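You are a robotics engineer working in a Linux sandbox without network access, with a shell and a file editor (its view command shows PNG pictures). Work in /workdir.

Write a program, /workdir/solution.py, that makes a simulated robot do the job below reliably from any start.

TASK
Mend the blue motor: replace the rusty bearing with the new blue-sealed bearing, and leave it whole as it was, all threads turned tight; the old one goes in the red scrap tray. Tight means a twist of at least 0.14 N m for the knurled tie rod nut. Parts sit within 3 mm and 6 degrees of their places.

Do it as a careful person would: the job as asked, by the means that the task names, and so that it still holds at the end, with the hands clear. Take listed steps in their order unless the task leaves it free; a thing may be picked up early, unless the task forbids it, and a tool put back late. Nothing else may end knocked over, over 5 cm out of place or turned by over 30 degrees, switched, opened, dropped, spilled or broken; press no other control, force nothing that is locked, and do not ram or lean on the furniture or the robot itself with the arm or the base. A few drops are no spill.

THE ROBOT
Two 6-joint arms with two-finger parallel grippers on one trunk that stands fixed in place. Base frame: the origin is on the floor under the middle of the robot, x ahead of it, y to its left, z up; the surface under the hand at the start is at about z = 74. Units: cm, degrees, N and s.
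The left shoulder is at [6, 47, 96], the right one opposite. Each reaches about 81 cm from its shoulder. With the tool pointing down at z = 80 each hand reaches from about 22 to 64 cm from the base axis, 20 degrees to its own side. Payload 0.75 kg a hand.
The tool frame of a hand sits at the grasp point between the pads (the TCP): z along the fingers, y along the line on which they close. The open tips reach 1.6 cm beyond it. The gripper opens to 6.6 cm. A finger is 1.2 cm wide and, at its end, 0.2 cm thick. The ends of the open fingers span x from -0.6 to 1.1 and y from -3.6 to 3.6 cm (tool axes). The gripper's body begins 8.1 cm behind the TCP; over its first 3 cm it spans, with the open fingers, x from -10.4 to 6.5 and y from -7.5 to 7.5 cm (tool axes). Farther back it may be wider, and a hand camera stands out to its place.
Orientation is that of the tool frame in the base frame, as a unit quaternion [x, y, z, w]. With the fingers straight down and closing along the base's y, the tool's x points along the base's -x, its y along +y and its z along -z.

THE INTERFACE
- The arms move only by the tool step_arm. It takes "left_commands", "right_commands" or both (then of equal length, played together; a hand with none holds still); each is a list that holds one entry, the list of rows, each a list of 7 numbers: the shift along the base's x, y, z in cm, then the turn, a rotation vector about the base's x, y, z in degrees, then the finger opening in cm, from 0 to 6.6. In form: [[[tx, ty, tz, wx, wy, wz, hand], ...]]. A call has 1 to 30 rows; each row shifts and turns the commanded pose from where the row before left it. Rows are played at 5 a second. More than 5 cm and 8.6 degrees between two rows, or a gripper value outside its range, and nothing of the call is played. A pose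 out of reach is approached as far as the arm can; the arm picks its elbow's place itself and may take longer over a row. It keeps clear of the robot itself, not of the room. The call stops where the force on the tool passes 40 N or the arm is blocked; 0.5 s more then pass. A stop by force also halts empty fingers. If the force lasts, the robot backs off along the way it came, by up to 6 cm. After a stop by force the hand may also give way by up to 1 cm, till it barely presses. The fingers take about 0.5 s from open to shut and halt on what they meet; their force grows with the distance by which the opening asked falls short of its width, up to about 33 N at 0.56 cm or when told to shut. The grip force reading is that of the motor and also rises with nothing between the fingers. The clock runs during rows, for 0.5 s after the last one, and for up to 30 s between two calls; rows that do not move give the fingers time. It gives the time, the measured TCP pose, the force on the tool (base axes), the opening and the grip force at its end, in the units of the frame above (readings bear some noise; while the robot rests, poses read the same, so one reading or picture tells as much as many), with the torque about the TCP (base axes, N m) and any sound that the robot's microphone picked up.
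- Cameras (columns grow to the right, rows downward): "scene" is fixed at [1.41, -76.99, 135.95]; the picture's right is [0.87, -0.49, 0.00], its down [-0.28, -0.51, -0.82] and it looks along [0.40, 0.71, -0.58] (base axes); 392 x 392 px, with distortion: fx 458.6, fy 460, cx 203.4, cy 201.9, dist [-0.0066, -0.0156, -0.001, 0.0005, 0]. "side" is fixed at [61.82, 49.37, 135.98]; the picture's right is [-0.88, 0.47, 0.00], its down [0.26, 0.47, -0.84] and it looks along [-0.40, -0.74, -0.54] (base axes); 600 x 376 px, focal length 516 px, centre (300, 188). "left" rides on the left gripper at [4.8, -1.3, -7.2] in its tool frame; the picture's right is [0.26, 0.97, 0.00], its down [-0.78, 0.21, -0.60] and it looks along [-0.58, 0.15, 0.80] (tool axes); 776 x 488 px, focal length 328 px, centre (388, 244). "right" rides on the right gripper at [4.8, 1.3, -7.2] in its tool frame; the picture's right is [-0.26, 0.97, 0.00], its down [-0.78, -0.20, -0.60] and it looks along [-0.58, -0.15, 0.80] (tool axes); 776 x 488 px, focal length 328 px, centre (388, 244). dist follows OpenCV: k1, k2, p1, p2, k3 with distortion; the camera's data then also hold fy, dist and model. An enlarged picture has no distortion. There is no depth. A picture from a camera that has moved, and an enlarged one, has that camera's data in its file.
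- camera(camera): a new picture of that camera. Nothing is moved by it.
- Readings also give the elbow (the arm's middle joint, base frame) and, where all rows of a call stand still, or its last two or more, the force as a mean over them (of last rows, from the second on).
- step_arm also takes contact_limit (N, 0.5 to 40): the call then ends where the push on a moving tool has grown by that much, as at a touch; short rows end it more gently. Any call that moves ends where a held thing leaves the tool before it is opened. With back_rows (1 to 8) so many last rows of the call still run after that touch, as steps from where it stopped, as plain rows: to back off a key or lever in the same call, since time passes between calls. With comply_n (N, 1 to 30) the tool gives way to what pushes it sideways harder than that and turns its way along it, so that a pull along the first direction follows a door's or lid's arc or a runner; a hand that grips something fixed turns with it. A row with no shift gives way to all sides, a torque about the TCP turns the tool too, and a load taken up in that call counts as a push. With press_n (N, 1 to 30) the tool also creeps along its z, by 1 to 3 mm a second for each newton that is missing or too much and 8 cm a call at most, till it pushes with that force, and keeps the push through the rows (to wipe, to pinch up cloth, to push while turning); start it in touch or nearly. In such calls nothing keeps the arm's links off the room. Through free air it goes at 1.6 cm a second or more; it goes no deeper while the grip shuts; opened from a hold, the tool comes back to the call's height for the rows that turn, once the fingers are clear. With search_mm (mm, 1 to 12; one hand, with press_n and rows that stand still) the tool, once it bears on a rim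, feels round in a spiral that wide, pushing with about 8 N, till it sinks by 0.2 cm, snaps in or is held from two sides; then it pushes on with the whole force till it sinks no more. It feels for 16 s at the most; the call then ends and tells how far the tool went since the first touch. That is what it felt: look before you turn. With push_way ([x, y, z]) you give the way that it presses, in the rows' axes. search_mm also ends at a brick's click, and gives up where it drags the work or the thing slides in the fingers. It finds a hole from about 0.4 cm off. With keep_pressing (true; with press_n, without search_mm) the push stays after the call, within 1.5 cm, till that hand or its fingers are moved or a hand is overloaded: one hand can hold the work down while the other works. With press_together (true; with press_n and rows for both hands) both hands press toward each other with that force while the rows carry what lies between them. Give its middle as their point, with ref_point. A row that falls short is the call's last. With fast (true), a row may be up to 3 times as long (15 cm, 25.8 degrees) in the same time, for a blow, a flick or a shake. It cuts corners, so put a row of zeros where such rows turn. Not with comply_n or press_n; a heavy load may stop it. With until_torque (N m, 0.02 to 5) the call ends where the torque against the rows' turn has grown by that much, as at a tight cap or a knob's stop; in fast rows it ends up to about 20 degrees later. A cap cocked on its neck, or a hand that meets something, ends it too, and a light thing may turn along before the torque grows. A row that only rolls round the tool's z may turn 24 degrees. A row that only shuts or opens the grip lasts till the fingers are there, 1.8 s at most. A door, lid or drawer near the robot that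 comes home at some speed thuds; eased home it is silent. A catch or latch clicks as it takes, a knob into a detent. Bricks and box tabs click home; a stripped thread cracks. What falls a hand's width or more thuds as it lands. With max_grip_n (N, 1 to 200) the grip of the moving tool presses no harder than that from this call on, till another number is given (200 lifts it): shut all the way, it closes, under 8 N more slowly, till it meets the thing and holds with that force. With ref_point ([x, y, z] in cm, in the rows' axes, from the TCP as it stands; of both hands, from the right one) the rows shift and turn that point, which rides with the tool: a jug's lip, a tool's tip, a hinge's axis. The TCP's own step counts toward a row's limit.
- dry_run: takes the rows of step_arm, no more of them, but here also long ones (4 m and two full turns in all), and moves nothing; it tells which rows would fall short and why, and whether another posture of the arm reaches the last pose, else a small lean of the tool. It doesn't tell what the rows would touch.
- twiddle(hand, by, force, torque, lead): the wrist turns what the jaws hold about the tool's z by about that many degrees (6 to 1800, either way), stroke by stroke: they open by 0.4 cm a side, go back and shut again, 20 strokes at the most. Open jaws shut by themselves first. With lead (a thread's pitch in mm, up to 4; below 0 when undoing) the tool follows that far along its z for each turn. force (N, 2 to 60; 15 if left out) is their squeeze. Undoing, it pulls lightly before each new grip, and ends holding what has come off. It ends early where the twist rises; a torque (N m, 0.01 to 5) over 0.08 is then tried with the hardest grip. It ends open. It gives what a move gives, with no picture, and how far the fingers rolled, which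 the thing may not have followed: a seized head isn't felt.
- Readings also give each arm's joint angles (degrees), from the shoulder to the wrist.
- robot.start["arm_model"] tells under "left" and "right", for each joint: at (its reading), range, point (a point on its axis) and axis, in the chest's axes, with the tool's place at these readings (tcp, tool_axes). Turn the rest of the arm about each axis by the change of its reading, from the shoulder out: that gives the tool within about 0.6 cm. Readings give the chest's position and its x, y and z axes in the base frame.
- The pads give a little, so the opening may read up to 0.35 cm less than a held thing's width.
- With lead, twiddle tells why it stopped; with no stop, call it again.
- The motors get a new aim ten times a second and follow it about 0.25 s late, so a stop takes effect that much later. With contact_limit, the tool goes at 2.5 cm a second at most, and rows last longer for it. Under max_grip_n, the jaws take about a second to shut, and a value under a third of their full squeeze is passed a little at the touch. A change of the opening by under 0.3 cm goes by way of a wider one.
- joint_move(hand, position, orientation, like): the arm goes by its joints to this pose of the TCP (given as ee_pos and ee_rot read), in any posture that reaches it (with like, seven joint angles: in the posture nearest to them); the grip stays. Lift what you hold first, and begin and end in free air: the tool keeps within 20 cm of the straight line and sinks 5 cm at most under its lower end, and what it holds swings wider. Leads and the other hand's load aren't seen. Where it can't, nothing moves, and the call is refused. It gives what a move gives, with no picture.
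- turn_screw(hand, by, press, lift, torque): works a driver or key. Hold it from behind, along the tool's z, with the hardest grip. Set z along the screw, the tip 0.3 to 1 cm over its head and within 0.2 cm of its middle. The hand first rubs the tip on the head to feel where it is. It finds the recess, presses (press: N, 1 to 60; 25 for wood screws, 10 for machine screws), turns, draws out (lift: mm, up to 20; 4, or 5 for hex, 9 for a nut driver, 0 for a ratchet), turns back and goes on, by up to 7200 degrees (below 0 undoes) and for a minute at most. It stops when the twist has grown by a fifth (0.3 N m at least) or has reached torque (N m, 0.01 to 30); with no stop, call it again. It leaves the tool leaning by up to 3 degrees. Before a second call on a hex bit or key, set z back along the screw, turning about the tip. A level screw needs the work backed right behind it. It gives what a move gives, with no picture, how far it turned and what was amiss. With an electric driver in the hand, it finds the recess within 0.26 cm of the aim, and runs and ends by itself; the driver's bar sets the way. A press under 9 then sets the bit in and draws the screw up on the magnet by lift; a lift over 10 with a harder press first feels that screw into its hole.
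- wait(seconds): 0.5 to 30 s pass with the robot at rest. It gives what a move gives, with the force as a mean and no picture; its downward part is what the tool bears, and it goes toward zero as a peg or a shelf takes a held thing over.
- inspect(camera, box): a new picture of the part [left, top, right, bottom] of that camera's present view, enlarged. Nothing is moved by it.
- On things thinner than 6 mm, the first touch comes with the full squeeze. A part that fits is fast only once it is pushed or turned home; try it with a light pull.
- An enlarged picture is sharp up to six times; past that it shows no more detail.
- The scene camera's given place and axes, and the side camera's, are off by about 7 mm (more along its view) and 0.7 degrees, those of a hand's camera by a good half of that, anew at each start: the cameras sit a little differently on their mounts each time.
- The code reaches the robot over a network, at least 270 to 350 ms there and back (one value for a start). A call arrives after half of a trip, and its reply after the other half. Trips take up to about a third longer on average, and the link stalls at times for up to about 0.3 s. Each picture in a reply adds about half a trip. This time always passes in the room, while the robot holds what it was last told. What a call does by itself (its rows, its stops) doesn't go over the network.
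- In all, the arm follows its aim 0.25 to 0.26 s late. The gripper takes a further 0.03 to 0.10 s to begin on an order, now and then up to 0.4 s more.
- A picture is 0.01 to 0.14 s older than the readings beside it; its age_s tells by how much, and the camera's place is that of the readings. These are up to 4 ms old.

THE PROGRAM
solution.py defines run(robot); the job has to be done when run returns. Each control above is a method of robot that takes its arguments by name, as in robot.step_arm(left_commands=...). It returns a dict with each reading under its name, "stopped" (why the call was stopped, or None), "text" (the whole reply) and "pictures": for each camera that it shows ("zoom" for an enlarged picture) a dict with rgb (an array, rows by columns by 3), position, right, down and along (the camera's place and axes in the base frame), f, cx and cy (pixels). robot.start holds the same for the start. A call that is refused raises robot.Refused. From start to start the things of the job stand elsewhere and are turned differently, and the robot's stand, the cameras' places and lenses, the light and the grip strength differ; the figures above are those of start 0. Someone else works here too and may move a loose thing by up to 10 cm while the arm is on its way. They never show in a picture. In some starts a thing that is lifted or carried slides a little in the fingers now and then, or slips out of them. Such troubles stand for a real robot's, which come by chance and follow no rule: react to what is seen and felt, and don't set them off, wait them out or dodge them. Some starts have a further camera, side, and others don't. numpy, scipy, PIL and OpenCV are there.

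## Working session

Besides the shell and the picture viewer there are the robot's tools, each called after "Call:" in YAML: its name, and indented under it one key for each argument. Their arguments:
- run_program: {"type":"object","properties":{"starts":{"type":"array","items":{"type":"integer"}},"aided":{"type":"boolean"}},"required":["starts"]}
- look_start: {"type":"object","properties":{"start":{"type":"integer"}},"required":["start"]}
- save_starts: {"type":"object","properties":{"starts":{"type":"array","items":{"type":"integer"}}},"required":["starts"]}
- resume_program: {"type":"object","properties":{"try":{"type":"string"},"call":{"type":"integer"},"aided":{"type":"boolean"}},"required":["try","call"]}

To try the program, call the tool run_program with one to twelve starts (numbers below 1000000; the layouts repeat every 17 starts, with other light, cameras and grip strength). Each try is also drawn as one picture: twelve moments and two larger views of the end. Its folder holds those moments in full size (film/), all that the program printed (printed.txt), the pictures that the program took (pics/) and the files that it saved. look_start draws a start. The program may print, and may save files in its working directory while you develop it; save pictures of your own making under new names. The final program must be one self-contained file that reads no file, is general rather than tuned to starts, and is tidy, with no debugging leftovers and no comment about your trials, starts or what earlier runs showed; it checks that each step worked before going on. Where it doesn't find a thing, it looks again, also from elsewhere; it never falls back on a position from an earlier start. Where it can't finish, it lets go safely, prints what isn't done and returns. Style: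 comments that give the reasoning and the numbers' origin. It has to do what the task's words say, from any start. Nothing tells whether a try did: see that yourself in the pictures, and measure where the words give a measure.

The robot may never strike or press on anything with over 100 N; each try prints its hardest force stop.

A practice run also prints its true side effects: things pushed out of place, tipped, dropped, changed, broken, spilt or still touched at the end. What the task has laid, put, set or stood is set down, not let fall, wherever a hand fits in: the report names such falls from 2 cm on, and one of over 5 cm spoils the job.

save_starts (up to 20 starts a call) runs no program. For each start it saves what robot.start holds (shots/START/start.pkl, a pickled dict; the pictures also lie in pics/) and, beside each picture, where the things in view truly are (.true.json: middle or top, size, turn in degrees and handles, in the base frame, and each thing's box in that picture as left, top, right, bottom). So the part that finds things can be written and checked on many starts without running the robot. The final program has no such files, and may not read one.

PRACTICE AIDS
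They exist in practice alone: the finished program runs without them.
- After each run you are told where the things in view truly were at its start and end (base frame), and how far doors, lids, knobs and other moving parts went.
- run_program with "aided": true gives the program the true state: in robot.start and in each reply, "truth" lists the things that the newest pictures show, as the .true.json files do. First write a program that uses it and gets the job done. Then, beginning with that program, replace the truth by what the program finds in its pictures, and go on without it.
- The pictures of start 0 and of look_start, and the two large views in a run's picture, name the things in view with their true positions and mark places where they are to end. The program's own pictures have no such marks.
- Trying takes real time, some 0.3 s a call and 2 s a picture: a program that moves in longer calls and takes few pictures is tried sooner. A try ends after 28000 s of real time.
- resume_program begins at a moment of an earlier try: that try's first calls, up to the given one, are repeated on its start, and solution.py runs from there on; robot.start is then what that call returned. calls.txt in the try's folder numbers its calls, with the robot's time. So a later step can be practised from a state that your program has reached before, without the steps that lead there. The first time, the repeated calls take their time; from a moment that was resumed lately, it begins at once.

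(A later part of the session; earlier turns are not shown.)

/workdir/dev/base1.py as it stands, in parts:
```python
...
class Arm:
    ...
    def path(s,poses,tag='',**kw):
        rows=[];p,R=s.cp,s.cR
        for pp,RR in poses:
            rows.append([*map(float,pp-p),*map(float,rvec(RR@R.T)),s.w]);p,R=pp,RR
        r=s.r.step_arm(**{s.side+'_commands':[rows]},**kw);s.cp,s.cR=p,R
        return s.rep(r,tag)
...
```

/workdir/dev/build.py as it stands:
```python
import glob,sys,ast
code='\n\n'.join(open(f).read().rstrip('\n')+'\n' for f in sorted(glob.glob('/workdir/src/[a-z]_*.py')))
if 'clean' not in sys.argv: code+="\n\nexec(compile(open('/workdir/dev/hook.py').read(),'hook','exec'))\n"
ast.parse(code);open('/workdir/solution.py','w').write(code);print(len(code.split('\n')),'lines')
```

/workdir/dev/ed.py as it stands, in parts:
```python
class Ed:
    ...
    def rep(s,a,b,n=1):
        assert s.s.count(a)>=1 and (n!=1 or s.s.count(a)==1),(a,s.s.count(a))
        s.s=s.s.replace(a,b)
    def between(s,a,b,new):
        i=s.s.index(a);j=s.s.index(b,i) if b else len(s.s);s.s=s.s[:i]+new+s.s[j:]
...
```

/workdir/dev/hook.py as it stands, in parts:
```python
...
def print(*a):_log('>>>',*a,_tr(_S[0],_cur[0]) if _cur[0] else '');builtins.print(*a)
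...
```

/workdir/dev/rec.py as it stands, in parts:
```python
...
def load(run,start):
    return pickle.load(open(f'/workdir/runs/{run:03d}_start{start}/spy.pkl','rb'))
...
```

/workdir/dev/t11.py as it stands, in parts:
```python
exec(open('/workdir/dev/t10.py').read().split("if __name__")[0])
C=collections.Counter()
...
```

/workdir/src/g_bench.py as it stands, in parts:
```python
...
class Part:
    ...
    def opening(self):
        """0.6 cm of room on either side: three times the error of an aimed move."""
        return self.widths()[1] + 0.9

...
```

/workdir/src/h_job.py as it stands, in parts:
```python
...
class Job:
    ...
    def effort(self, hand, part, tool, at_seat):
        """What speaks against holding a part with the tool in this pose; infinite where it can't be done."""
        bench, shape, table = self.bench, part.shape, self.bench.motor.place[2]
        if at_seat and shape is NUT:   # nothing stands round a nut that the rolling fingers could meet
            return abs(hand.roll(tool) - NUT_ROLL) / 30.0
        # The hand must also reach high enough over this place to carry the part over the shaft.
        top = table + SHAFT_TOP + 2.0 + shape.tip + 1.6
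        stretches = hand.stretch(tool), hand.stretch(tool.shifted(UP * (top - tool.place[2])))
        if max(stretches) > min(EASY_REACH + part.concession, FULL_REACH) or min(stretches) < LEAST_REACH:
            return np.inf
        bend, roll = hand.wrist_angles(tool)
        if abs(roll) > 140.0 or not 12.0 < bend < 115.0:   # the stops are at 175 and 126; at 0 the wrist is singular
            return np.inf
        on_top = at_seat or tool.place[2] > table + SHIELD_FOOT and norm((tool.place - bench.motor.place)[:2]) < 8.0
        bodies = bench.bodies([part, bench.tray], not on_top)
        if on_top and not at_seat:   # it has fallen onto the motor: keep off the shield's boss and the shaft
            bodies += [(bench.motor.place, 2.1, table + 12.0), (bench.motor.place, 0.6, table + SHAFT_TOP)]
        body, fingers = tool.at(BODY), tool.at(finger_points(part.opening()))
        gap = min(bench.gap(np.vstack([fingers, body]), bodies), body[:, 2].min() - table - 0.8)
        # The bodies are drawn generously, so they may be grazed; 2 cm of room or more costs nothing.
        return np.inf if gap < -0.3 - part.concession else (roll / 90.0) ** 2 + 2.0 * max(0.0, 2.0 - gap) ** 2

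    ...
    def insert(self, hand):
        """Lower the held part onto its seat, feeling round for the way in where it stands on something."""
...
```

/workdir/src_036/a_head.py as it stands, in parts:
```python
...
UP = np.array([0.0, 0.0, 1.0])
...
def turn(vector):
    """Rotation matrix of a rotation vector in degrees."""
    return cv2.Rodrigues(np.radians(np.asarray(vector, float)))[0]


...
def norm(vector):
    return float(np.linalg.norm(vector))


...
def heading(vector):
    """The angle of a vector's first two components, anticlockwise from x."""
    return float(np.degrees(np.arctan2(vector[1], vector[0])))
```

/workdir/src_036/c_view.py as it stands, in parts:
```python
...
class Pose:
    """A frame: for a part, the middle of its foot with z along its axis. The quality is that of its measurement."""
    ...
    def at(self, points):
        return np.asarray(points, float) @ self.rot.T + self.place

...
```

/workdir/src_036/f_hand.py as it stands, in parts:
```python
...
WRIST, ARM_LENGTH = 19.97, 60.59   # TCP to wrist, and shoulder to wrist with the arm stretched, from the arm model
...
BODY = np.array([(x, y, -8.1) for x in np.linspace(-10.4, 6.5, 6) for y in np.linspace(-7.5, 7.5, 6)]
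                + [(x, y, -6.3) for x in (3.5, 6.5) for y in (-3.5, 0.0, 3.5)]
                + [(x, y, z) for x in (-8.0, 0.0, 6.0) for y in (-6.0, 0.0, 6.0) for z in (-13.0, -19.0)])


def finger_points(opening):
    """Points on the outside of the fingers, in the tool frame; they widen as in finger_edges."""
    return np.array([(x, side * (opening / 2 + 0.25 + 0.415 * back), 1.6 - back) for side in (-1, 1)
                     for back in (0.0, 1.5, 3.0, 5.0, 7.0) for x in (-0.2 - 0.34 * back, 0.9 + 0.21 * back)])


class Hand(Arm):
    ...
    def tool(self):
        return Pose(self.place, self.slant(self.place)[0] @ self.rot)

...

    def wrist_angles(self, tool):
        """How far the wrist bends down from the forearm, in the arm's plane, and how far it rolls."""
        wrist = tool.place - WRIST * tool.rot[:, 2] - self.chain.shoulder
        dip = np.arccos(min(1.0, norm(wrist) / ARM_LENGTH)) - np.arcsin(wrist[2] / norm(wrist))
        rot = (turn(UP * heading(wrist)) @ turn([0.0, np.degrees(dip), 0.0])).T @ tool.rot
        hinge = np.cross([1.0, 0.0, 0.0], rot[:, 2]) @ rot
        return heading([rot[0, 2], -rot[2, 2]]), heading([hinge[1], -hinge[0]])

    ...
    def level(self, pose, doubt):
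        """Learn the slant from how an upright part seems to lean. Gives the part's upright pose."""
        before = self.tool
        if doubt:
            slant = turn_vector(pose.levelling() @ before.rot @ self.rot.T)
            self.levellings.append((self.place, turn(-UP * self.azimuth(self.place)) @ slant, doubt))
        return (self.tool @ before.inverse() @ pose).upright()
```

Call:
run_program:
  starts: [0,1,2,3]
  aided: true

```text
start 0: the program ran to its end; ended at 629 s after 336 calls; force stops 0; side effects: none; picture: runs/037_start0/film.png
truly, at the start (base frame, cm): blue-sealed bearing middle [46.6, -11.8, 74.5], turned -38.0 degrees; end shield middle [37.0, 0.0, 85.0], turned -90.0 degrees; cream fan middle [37.0, 0.0, 88.3], turned -90.0 degrees; blue fan cowl middle [37.0, 0.0, 87.5], turned -90.0 degrees; scrap top [32.5, -24.0, 74.4], turned 73.0 degrees; red scrap tray middle [32.5, -24.0, 75.5], turned 73.0 degrees; leaflet middle [64.3, -22.3, 87.3], turned -95.0 degrees
truly, at the end (base frame, cm): blue-sealed bearing middle [47.1, -15.7, 74.5], turned -164.0 degrees; cream fan middle [37.0, 0.0, 88.3], turned -90.0 degrees; blue fan cowl middle [37.0, 0.0, 87.5], turned -90.0 degrees; scrap top [32.5, -24.0, 74.4], turned 73.0 degrees; red scrap tray middle [32.5, -24.0, 75.5], turned 73.0 degrees; leaflet middle [64.3, -22.3, 87.3], turned -95.0 degrees
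Not done: remove the cowl, remove the fan, remove the nut, remove the nut, remove the end shield, scrap the rusty bearing, fit the new bearing, fit the end shield, fit the nut, fit the nut, fit the fan, fit the cowl.

start 1: the program ran to its end; ended at 495 s after 260 calls; force stops 0; side effects: none; picture: runs/037_start1/film.png
truly, at the start (base frame, cm): blue-sealed bearing middle [41.8, -0.6, 74.5], turned 129.0 degrees; knurled tie rod nut middle [42.0, 19.5, 85.6], turned -90.0 degrees; knurled tie rod nut middle [42.0, 10.5, 85.6], turned -90.0 degrees; cream fan middle [42.0, 15.0, 88.3], turned -90.0 degrees; blue fan cowl middle [42.0, 15.0, 87.5], turned -90.0 degrees; scrap top [35.5, -13.6, 74.4], turned -121.0 degrees; red scrap tray middle [35.5, -13.6, 75.5], turned -121.0 degrees
truly, at the end (base frame, cm): blue-sealed bearing middle [46.1, 33.3, 74.5], turned 57.0 degrees; cream fan middle [42.0, 15.0, 88.3], turned -90.0 degrees; blue fan cowl middle [42.0, 15.0, 87.5], turned -92.0 degrees; scrap top [36.0, -13.3, 74.4], turned -121.0 degrees; red scrap tray middle [36.0, -13.3, 75.5], turned -121.0 degrees
Trying to lay the new bearing: the left arm stays 5.3 cm off its aim
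Not done: remove the cowl, remove the fan, remove the nut, remove the nut, remove the end shield, scrap the rusty bearing, fit the new bearing, fit the end shield, fit the nut, fit the nut, fit the fan, fit the cowl.

start 2: the program ran to its end; ended at 587 s after 311 calls; force stops 0; side effects: none; picture: runs/037_start2/film.png
truly, at the start (base frame, cm): blue-sealed bearing middle [38.3, 0.1, 74.5], turned 3.0 degrees; end shield middle [37.0, 15.0, 85.0], turned -90.0 degrees; knurled tie rod nut middle [37.0, 19.5, 85.6], turned -90.0 degrees; knurled tie rod nut middle [37.0, 10.5, 85.6], turned -90.0 degrees; cream fan middle [37.0, 15.0, 88.3], turned -90.0 degrees; blue fan cowl middle [37.0, 15.0, 87.5], turned -90.0 degrees; scrap top [33.8, -16.3, 74.4], turned -65.0 degrees; red scrap tray middle [33.8, -16.3, 75.5], turned -65.0 degrees
truly, at the end (base frame, cm): blue-sealed bearing middle [49.1, -17.2, 74.5], turned -42.0 degrees; cream fan middle [37.0, 15.0, 88.3], turned -90.0 degrees; blue fan cowl middle [37.0, 15.0, 87.5], turned -90.0 degrees; scrap top [33.8, -16.3, 74.4], turned -65.0 degrees; red scrap tray middle [33.8, -16.3, 75.5], turned -65.0 degrees
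Not done: remove the cowl, remove the fan, remove the nut, remove the nut, remove the end shield, scrap the rusty bearing, fit the new bearing, fit the end shield, fit the nut, fit the nut, fit the fan, fit the cowl.

start 3: the program ran to its end; ended at 667 s after 387 calls; force stops 0; side effects: none; picture: runs/037_start3/film.png
truly, at the start (base frame, cm): blue-sealed bearing middle [28.6, -4.4, 74.5], turned -165.0 degrees; cream fan middle [42.0, 0.0, 88.3], turned -90.0 degrees; blue fan cowl middle [42.0, 0.0, 87.5], turned -90.0 degrees; scrap top [32.2, -21.1, 74.4], turned -104.0 degrees; red scrap tray middle [32.2, -21.1, 75.5], turned -104.0 degrees
truly, at the end (base frame, cm): blue-sealed bearing middle [42.2, 18.4, 74.5], turned 124.0 degrees; cream fan middle [42.0, 0.0, 88.3], turned -90.0 degrees; blue fan cowl middle [42.0, 0.0, 87.5], turned -90.0 degrees; scrap top [32.2, -21.1, 74.4], turned -104.0 degrees; red scrap tray middle [32.2, -21.1, 75.5], turned -104.0 degrees
Not done: remove the cowl, remove the fan, remove the nut, remove the nut, remove the end shield, scrap the rusty bearing, fit the new bearing, fit the end shield, fit the nut, fit the nut, fit the fan, fit the cowl.
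```

```bash
cd /workdir; for s in 0 1 2 3; do echo == $s; grep -E ">>>|search|upend|END" runs/037_start$s/log.txt | cut -c1-150; done
```

```text
== 0
>>> STOOD new bearing ([46.2, -7.7, 75.6], 90)
[45 t94] search [new bearing]
[75 t147] upend [new bearing]
>>> RECOVERED new bearing T[47.1, -15.6, 74.5] y-44.0 t0
>>> setup the fingers shut to 0.0 cm, not on the new bearing
>>> RECOVERED new bearing T[47.0, -15.7, 74.5] y-164.0 t0
>>> setup the fingers shut to 0.0 cm, not on the new bearing
>>> RECOVERED new bearing T[47.1, -15.7, 74.5] y-164.0 t0
>>> Not done: remove the cowl, remove the fan, remove the nut, remove the nut, remove the end shield, scrap the rusty bearing, fit the new bearing, fi
END t 628.4 calls 336 pics 62 cpu 19
== 1
>>> STOOD new bearing ([28.1, -1.7, 75.6], 90)
[45 t89] search [new bearing]
[49 t98] upend [new bearing]
[52 t108] upend [new bearing]
>>> RECOVERED new bearing T[50.3, -19.1, 74.5] y94.0 t0
>>> setup the right arm stays 1.6 cm off its aim
>>> RECOVERED new bearing T[50.3, -19.0, 74.5] y94.0 t0
>>> setup the right arm stays 1.6 cm off its aim
>>> RECOVERED new bearing T[50.5, -18.9, 74.5] y94.0 t0
>>> STOOD new bearing ([49.6, -7.9, 75.6], 90)
[174 t335] search [new bearing]
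[197 t368] upend [new bearing]
>>> Trying to lay the new bearing: the left arm stays 5.3 cm off its aim T[49.6, -7.9, 75.6] y15.0 t90
[209 t398] upend [new bearing]
>>> RECOVERED new bearing T[46.1, 33.3, 74.5] y57.0 t180
>>> Not done: remove the cowl, remove the fan, remove the nut, remove the nut, remove the end shield, scrap the rusty bearing, fit the new bearing, fi
END t 494.5 calls 260 pics 54 cpu 21
== 2
>>> STOOD new bearing ([42.8, -9.5, 75.6], 90)
[49 t95] search [new bearing]
[74 t135] upend [new bearing]
[78 t144] upend [new bearing]
>>> RECOVERED new bearing T[49.3, -17.1, 74.5] y-27.0 t0
>>> STOOD new bearing ([28.0, -5.1, 75.6], 90)
[152 t285] search [new bearing]
[156 t294] upend [new bearing]
[159 t305] upend [new bearing]
>>> RECOVERED new bearing T[49.1, -17.2, 74.5] y-25.0 t0
>>> STOOD new bearing ([48.6, -10.0, 75.6], 90)
[229 t439] search [new bearing]
[264 t497] upend [new bearing]
[268 t506] upend [new bearing]
>>> RECOVERED new bearing T[49.1, -17.2, 74.5] y-42.0 t0
>>> Not done: remove the cowl, remove the fan, remove the nut, remove the nut, remove the end shield, scrap the rusty bearing, fit the new bearing, fi
END t 586.4 calls 311 pics 68 cpu 27
== 3
>>> STOOD new bearing ([52.2, 28.3, 75.6], 90)
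[114 t208] search [new bearing]
[127 t224] upend [new bearing]
>>> RECOVERED new bearing T[42.2, 18.4, 74.5] y123.0 t0
>>> setup the fingers shut to 0.0 cm, not on the new bearing
>>> RECOVERED new bearing T[42.1, 18.5, 74.5] y124.0 t0
>>> setup the fingers shut to 0.0 cm, not on the new bearing
>>> RECOVERED new bearing T[42.2, 18.4, 74.5] y124.0 t0
>>> Not done: remove the cowl, remove the fan, remove the nut, remove the nut, remove the end shield, scrap the rusty bearing, fit the new bearing, fi
END t 667.0 calls 387 pics 64 cpu 17
```

```bash
cd /workdir && grep -B8 -m1 "setup the fingers shut" runs/037_start0/log.txt | cut -c1-260; grep -B8 -m1 "setup the fingers shut" runs/037_start3/log.txt | cut -c1-260;  grep -B6 -m1 "stays 5.3" runs/037_start1/log.txt | cut -c1-260
```

```text
[183 t350] examine new bearing -> True [ 47.29 -15.75  73.93] y-15.0 t0.0 q1.00 slant[ 1.18 -1.13] T[47.2, -15.5, 74.5] y76.0 t0 pic40 fits[1.0]
  [187 t359] examine new bearing -> True [ 47.38 -15.79  73.86] y-15.0 t0.0 q0.92 slant[ 1.19 -1.06] T[47.2, -15.5, 74.5] y76.0 t0 pic41 fits[0.92]
  [189 t362] examine new bearing -> True [ 47.31 -15.78  73.96] y-15.0 t0.0 q1.00 slant[ 1.17 -1.08] T[47.2, -15.5, 74.5] y76.0 t0 pic42 fits[1.0]
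[190 t364] approach new bearing -> True roll -37 lean 0.3 stretch 52.5 miss [-0.12  0.03 -0.11]
[192 t368] set_down [right,[ 47.06 -15.99  74.02] y45.0 t0.0 q1.00]
  [201 t386] sink new bearing -> -0.19 F[-2. -1.  9.] T[47.2, -15.5, 74.5] y136.0 t0
  [203 t390] release new bearing -> None F[ 8.  6. -5.] T[47.2, -15.5, 74.5] y136.0 t0
[204 t390] examine new bearing -> True [ 47.3  -15.75  73.94] y45.0 t0.0 q0.98 slant[ 1.19 -1.05] T[47.2, -15.5, 74.5] y136.0 t0 pic43 fits[0.98]
>>> setup the fingers shut to 0.0 cm, not on the new bearing
[230 t401] examine new bearing -> True [42.41 18.74 74.24] y-30.0 t0.0 q1.00 slant[ 0.36 -2.43] T[42.3, 18.4, 74.5] y124.0 t0 pic42 fits[1.0]
  [234 t407] examine new bearing -> True [42.44 18.73 74.18] y-30.0 t0.0 q0.90 slant[ 0.38 -2.36] T[42.3, 18.4, 74.5] y124.0 t0 pic43 fits[0.9]
  [236 t410] examine new bearing -> True [42.41 18.73 74.28] y-30.0 t0.0 q1.00 slant[ 0.35 -2.43] T[42.3, 18.4, 74.5] y124.0 t0 pic44 fits[1.0]
[237 t412] approach new bearing -> True roll 8 lean 0.1 stretch 47.1 miss [ 0.04 -0.11  0.04]
[239 t416] set_down [left,[42.27 18.78 74.29] y-30.0 t0.0 q1.00]
  [248 t431] sink new bearing -> -0.01 F[-7.  6. 11.] T[42.2, 18.5, 74.5] y124.0 t0
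  [250 t435] release new bearing -> None F[ 4. -3. -4.] T[42.3, 18.4, 74.5] y124.0 t0
[251 t435] examine new bearing -> True [42.35 18.8  74.25] y-30.0 t0.0 q0.99 slant[ 0.35 -2.42] T[42.3, 18.4, 74.5] y124.0 t0 pic45 fits[0.99]
>>> setup the fingers shut to 0.0 cm, not on the new bearing
      ! 202  ['the left wrist leant on something, up to 9 N']
      [203 t385] examine_fallen new bearing -> True [48.22 -9.28 75.18] y13.0 t92.7 q0.80 slant[-3.05  1.81] T[49.6, -7.9, 75.6] y15.0 t90 pic47 fits[0.25, 0.23, 0.69, 0.68, 0.56, 0.55, 0.71, 0.69, 0.55, 0.55, 0.7, 0.8]
    [203 t385] examine new bearing -> True [48.22 -9.28 75.18] y13.0 t92.7 q0.80 slant[-3.05  1.81] T[49.6, -7.9, 75.6] y15.0 t90 pic47 fits[0.25, 0.23, 0.69, 0.68, 0.56, 0.55, 0.71, 0.69, 0.55, 0.55, 0.7, 0.8]
      ! 204  ['the left wrist leant on something, up to 24 N']
      ! 205  ['the left wrist leant on something, up to 24 N']
      ! 206  ['the left wrist leant on something, up to 32 N', 'hardest press of base, trunk or arm so far: 32 N']
>>> Trying to lay the new bearing: the left arm stays 5.3 cm off its aim T[49.6, -7.9, 75.6] y15.0 t90
```

```bash
cd /workdir && sed -n 198,210p runs/037_start1/spy.txt | cut -c1-330; ls runs/037_start1/film | head -20; python3 - <<'EOF'
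import pickle,numpy as np
np.set_printoptions(suppress=True,precision=1)
from scipy.spatial.transform import Rotation as R
d=pickle.load(open('/workdir/runs/037_start1/spy.pkl','rb'))
for c in d['calls']:
    if 200<=c['n']<=207:
        r=c['r'];m=R.from_quat(r['left_ee_rot']).as_matrix();p=np.array(r['left_ee_pos'])
        print(c['n'],p,'z',m[:,2]*10,'x',m[:,0]*10,'wrist',p-19.97*m[:,2],'elbow',r['left_elbow'],r['left_joint angles'])
EOF
```

```text
198 r t371.9 n7 [0.24, -0.07, -0.43, 2.25, 6.5, -120.14] 6.6  -> [44.29, -14.91, 103.24] F[-3.3, -3.1, -3.1] Tz-0.01 w6.56 g0.1   T[49.6, -7.9, 75.6] y15.0 t90
199 r t375.6 n14 [-16.51, -20.4, 0.08, -0.11, 1.16, -11.81] 6.6  -> [27.87, -35.18, 104.17] F[4.3, 3.3, 0.9] Tz-0.01 w6.56 g0.0   T[49.6, -7.9, 75.6] y15.0 t90
200 l t377.0 n3 [0.27, -0.35, 0.07, 0.18, 0.07, -0.37] 6.6  -> [27.89, 35.18, 104.09] F[-3.6, 3.5, -2.9] Tz-0.02 w6.61 g0.0   T[49.6, -7.9, 75.6] y15.0 t90
201 l t382.3 n22 [21.22, -39.07, -7.31, -40.62, -30.44, -49.7] 4.24  -> [49.16, -3.69, 96.01] F[-8.9, 7.7, -0.4] Tz0.06 w4.19 g0.0   T[49.6, -7.9, 75.6] y15.0 t90
202 l t385.1 n10 [0.48, 0.04, -16.49, 0.1, 0.07, 0.34] 4.24  -> [49.72, -3.98, 81.12] F[-4.0, 4.7, 7.1] Tz-0.16 w4.19 g0.0  ['the left wrist leant on something, up to 9 N'] T[49.6, -7.9, 75.6] y15.0 t90
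203 inspect {'camera': 'left', 'box': [174, 0, 615, 276]} pic47
204 l t388.1 n6 [-1.8, -3.3, -2.39, -3.88, -0.81, 0.28] 4.24  -> [51.94, -5.4, 82.27] F[-3.7, 7.7, 15.7] Tz-0.14 w4.19 g0.1  ['the left wrist leant on something, up to 24 N'] T[49.6, -7.9, 75.6] y15.0 t90
205 l t389.3 n0  joint_move  -> [51.82, -5.48, 82.15] F[0.6, -1.3, -2.2] Tz0.16 w4.19 g0.0  ['the left wrist leant on something, up to 24 N'] T[49.6, -7.9, 75.6] y15.0 t90
206 l t391.3 n6 [-4.73, -1.28, -6.87, 4.19, 4.84, -3.71] 4.24  -> [51.8, -5.54, 82.28] F[-0.3, 4.6, 14.9] Tz0.22 w4.19 g0.0  ['the left wrist leant on something, up to 32 N', 'hardest press of base, trunk or arm so far: 32 N'] T[49.6, -7.9, 75.6] y15.0 t90
207 l t392.4 n0  joint_move  -> [51.74, -5.62, 82.3] F[-1.1, 0.9, -1.7] Tz0.2 w4.19 g0.1  ['the left wrist leant on something, up to 32 N', 'hardest press of base, trunk or arm so far: 32 N'] T[49.6, -7.9, 75.6] y15.0 t90
208 l t394.1 n4 [0.0, 0.0, 0.0, 0.0, 0.0, 0.0] 4.24  -> [51.74, -5.62, 82.33] F[-1.23, 0.72, -1.78] Tz0.16 w4.19 g0.0  ['hardest press of base, trunk or arm so far: 32 N'] T[49.6, -7.9, 75.6] y15.0 t90
209 l t397.9 n15 [-0.43, 0.33, 18.45, -0.98, -1.3, -0.03] 4.24  -> [51.83, -5.63, 99.44] F[2.0, -1.9, -4.7] Tz0.07 w4.19 g0.0  ['hardest press of base, trunk or arm so far: 32 N'] T[49.6, -7.9, 75.6] y15.0 t90
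210 l t400.2 n6 [-4.75, 1.21, -4.12, 12.78, 6.64, -1.97] 4.24  -> [47.18, -4.23, 96.26] F[8.6, -8.9, -0.8] Tz0.04 w4.19 g0.0  ['hardest press of base, trunk or arm so far: 32 N'] T[49.6, -7.9, 75.6] y15.0 t90
00_0s.png
01_26s.png
02_56s.png
03_74s.png
04_104s.png
05_135s.png
06_170s.png
07_216s.png
08_270s.png
09_322s.png
10_403s.png
11_495s.png
200 [ 27.9  35.2 104.1] z [  0.1   0.6 -10. ] x [-8.8  4.7  0.2] wrist [ 27.7  34.  124. ] elbow [1.88, 49.46, 126.38] [31.0, -19.9, 0.0, 114.1, -3.3, 87.1, 2.8]
201 [49.2 -3.7 96. ] z [ 1.8 -7.1 -6.8] x [-1.   6.7 -7.3] wrist [ 45.5  10.5 109.5] elbow [23.83, 30.43, 114.81] [42.7, 41.1, 0.0, 58.8, 35.4, 43.5, -55.1]
202 [49.7 -4.  81.1] z [ 1.9 -7.3 -6.6] x [-0.9  6.6 -7.5] wrist [45.9 10.6 94.3] elbow [26.8, 28.29, 108.76] [42.4, 54.1, 0.0, 64.7, 56.3, 29.4, -80.3]
204 [51.9 -5.4 82.3] z [ 2.8 -7.8 -5.7] x [-0.8  5.7 -8.2] wrist [46.4 10.1 93.6] elbow [26.9, 27.86, 107.56] [42.4, 56.3, 0.0, 61.9, 67.8, 24.5, -89.0]
205 [51.8 -5.5 82.2] z [ 2.8 -7.7 -5.7] x [-0.8  5.7 -8.2] wrist [46.3 10.  93.6] elbow [26.76, 28.0, 107.71] [42.6, 56.3, 0.0, 61.7, 66.8, 24.5, -88.1]
206 [51.8 -5.5 82.3] z [ 2.7 -7.8 -5.6] x [-0.8  5.6 -8.2] wrist [46.4 10.  93.5] elbow [26.76, 28.0, 107.71] [42.5, 56.3, 0.0, 61.8, 68.4, 24.7, -89.7]
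207 [51.7 -5.6 82.3] z [ 2.7 -7.8 -5.6] x [-0.8  5.6 -8.2] wrist [46.3 10.  93.5] elbow [26.76, 28.0, 107.71] [42.6, 56.4, 0.0, 61.7, 68.6, 24.8, -89.9]
```

View /workdir/runs/037_start1/film.png

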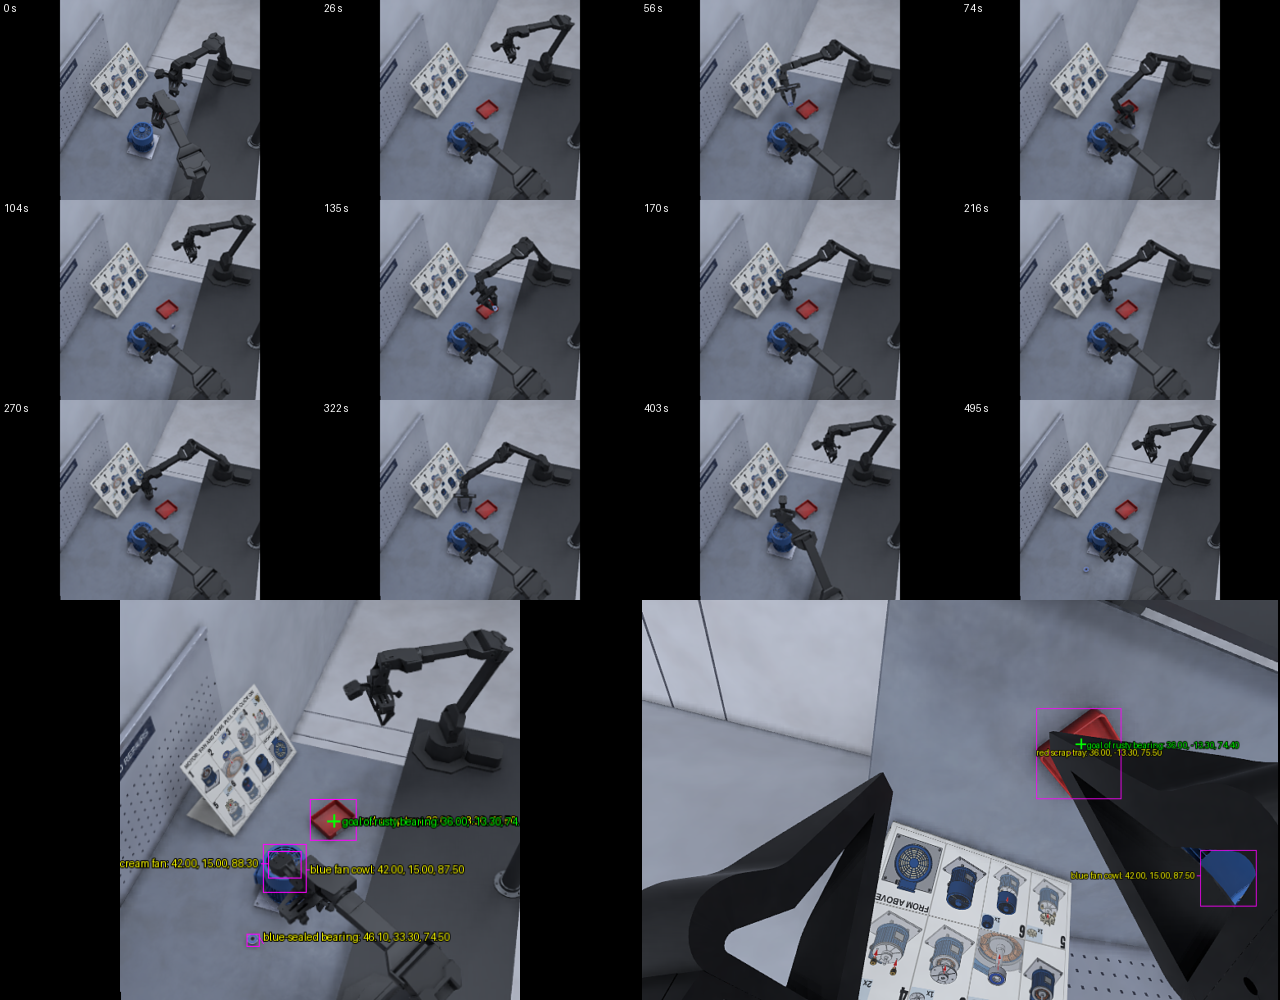

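```bash
cd /workdir && cat > /tmp/e.py <<'EOF'
import sys;sys.path.insert(0,'/workdir/dev')
from ed import Ed
with Ed('src/f_hand.py') as e:
    e.rep('''for z in (-13.0, -19.0)])
''','''for z in (-13.0, -19.0)])
# Points on the underside of wrist and forearm, which are about 9 cm thick, in the forearm's frame.
FOREARM = np.array([(x, y, -4.5 + abs(y) / 3) for x in np.arange(-15.0, 4.0, 3.0) for y in (-3.5, 0.0, 3.5)])
''')
    e.between('''    def wrist_angles(self, tool):''','''        hinge = np.cross''','''    def forearm(self, tool):
        """The forearm's frame with the tool in this pose: at the wrist, with x away from the elbow and y level."""
        wrist = tool.place - WRIST * tool.rot[:, 2] - self.chain.shoulder
        dip = np.arccos(min(1.0, norm(wrist) / ARM_LENGTH)) - np.arcsin(wrist[2] / norm(wrist))
        return Pose(self.chain.shoulder + wrist, turn(UP * heading(wrist)) @ turn([0.0, np.degrees(dip), 0.0]))

    def wrist_angles(self, tool):
        """How far the wrist bends down from the forearm, in the arm's plane, and how far it rolls."""
        rot = self.forearm(tool).rot.T @ tool.rot
''')
with Ed('src/h_job.py') as e:
    e.rep('''        body, fingers = tool.at(BODY), tool.at(finger_points(part.opening()))
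''','''        body = np.vstack([tool.at(BODY), hand.forearm(tool).at(FOREARM)])
        fingers = tool.at(finger_points(part.opening()))
''')
EOF
python3 /tmp/e.py && python3 dev/build.py && head -50 dev/t11.py; ls dev
```

```text
1837 lines
exec(open('/workdir/dev/t10.py').read().split("if __name__")[0])
C=collections.Counter()
for k in range(17):
    n=0
    while n<14:
        setup(k);a=rng.uniform(0,6.283);t=b.tray.pose;t=t.shifted(rng.uniform(4,10)*np.array([np.cos(a),np.sin(a),0])).spun(rng.uniform(-25,25))
        P=t.at(grid(np.array([0,0,.3]),[6,5,0],1.));g=real(P)
        if min(g['plate'],g['leaf'])<.25 or np.linalg.norm(P-b.new.pose.place,axis=1).min()<2 or t.place[0]<19:continue
        n+=1;b.tray.pose=t;old=Part(OLD_BEARING);goal=t.shifted(UP*.4)
        for gz in(0,.5,1,1.5):
            old.concession=gz;e,h,gr=min((J.plan(h,old,pose=goal) for h in J.hands),key=lambda x:x[0])
            if e<np.inf:break
        else:gz='none'
        C[gz]+=1
        if gz!=0:print(k,t.place[:2],(t.place-b.motor.place)[:2],gz,h.side[0],'lean%.0f'%(180-gr.tilt()))
print(C)
__pycache__
base0.py
base1.py
brief.py
build.py
cal1.py
cal2.py
cal3.py
cal4.py
cal5.py
drop1.py
drop2.py
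drop3.py
ed.py
ex.py
exp1.py
f.sh
f1.py
fell.py
fing.py
flip1.py
fr1.py
fr2.py
hook.py
kin0.py
l.sh
lay.py
layouts.json
leaf.py
leaf2.py
lib.py
mod1.py
mode.txt
mont.py
moved.py
n1.py
n2.py
n3.py
n4.py
pfit.py
plat.py
plot.py
q1.py
q2.py
r1.py
r2.py
r3.py
r4.py
r5.py
rec.py
rim1.py
rimdata.py
s.sh
same.py
short.py
show.py
slipper.py
spy.py
st1.py
stop1.py
t1.py
t10.py
t11.py
t2.py
t3.py
t4.py
t5.py
t6.py
t7.py
t8.py
t9.py
trace.py
tw.py
tw2.py
u1.py
u10.py
u2.py
u3.py
u4.py
u5.py
u6.py
u7.py
u8.py
u9.py
vis0.py
```

```bash
cd /workdir && cat dev/t10.py; (timeout 500 python3 dev/t10.py | tail -22) & (timeout 500 python3 dev/t11.py | tail -12); wait
```

```text
import pickle,sys,time,collections,json
src=open('/workdir/solution.py').read().split("exec(compile")[0];exec(src)
np.set_printoptions(suppress=True,precision=1,linewidth=200)
class R:
    Refused=Exception
r=R();r.start=pickle.load(open('/workdir/shots/0/start.pkl','rb'))
J=Job(r);b=J.bench;LAY=json.load(open('/workdir/dev/layouts.json'))
rng=np.random.default_rng(1)
def setup(k):
    v=LAY[str(k)];b.motor=Pose([*v[:2],74]);b.leaflet=Pose([*v[2:4],74],turn(UP*v[4]));b.tray.pose=Pose([*v[5:7],74],turn(UP*v[7]));b.new.pose=Pose([*v[8:],74]);b.new.seat=Pose([*v[:2],84.4])
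def boxgap(P,lo,hi):return np.maximum(np.array(lo)-P,P-np.array(hi)).max(1).min()
def real(P):
    Q=P-b.motor.place;r=np.linalg.norm(Q[:,:2],axis=1);g={}
    g['plate']=boxgap(Q,[-7,-7,-9],[7,7,.6]);g['box']=boxgap(Q,[5,-3.5,3],[8.7,3,8.3])
    g['housing']=min(np.maximum(r-6.5,Q[:,2]-10).min(),np.maximum(r-1.5,Q[:,2]-15).min())
    x,y,z=b.leaflet.inverse().at(P).T;g['leaf']=np.maximum(.49*z-.87*(x+9.4),np.abs(y)-21).min()
    x,y,z=np.abs(b.tray.pose.inverse().at(P)).T;g['tray']=np.maximum(np.abs(np.maximum(x-6,y-5))-.4,z-3).min()
    g['plat']=np.maximum(P[:,0]-19,P[:,2]-83).min();return g
if __name__=='__main__':
  C=collections.Counter()
  for k in range(17):
    n=0
    while n<12:
        setup(k);a=rng.uniform(0,6.283);p=b.new.pose.place+rng.uniform(4,10)*np.array([np.cos(a),np.sin(a),0])
        ringp=p+circle(1.6,.3,12);g=real(ringp)
        if min(g['plate'],g['leaf'],g['tray'])<.25 or np.all(np.abs(b.tray.pose.inverse().at(p)[:2])<[6,5]) or norm(p-b.motor.place)<8.8 or p[0]<19:continue
        n+=1;b.new.pose=Pose(p)
        for gz in(0,.5,1,1.5):
            b.new.concession=gz;e,h,gr=min((J.plan(h,b.new) for h in J.hands),key=lambda x:x[0])
            if e<np.inf:break
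        else:gz='none'
        C[gz]+=1
        if gz!=0:
            t=b.new.pose@gr;g=real(np.vstack([t.at(BODY),t.at(finger_points(4.2))]))
            print(k,p[:2],(p-b.motor.place)[:2],gz,h.side[0],'lean%.0f'%(180-gr.tilt()),{a:round(float(v),1) for a,v in g.items() if v<.3} if gz!='none' else '')
  print(C)
Counter({0: 238})
12 [61.1  2.8] [19.5 -2.3] 1 l lean42 {'box': -0.7, 'housing': -0.1}
12 [66.5  8.7] [24.9  3.6] 0.5 l lean42 {}
12 [53.9  7.4] [12.3  2.3] 0.5 l lean42 {}
13 [51.8  2.3] [  9.9 -13. ] 1.5 l lean20 {'box': 0.0, 'leaf': -0.4}
13 [51.2  6. ] [ 9.3 -9.3] 0.5 r lean36 {}
13 [55.1  2.7] [ 13.2 -12.6] 1.5 l lean36 {'housing': -1.0}
13 [51.8  7. ] [ 9.9 -8.3] 1 r lean42 {}
13 [51.6  8.7] [ 9.7 -6.6] 1.5 r lean42 {'leaf': -0.7}
13 [51.6 11.3] [ 9.7 -4. ] none l lean0 
14 [27.7 19.3] [-9.1  3.3] 0.5 l lean12 {'housing': -0.2, 'plat': -0.5}
14 [19.1 26.6] [-17.7  10.6] 0.5 l lean36 {'plat': -1.7}
Counter({0: 193, 0.5: 5, 1.5: 3, 1: 2, 'none': 1})
```

```bash
cd /workdir && : > dev/mode.txt && python3 dev/build.py && rm -rf src_038 && cp -r src src_038
```

```text
1837 lines
```

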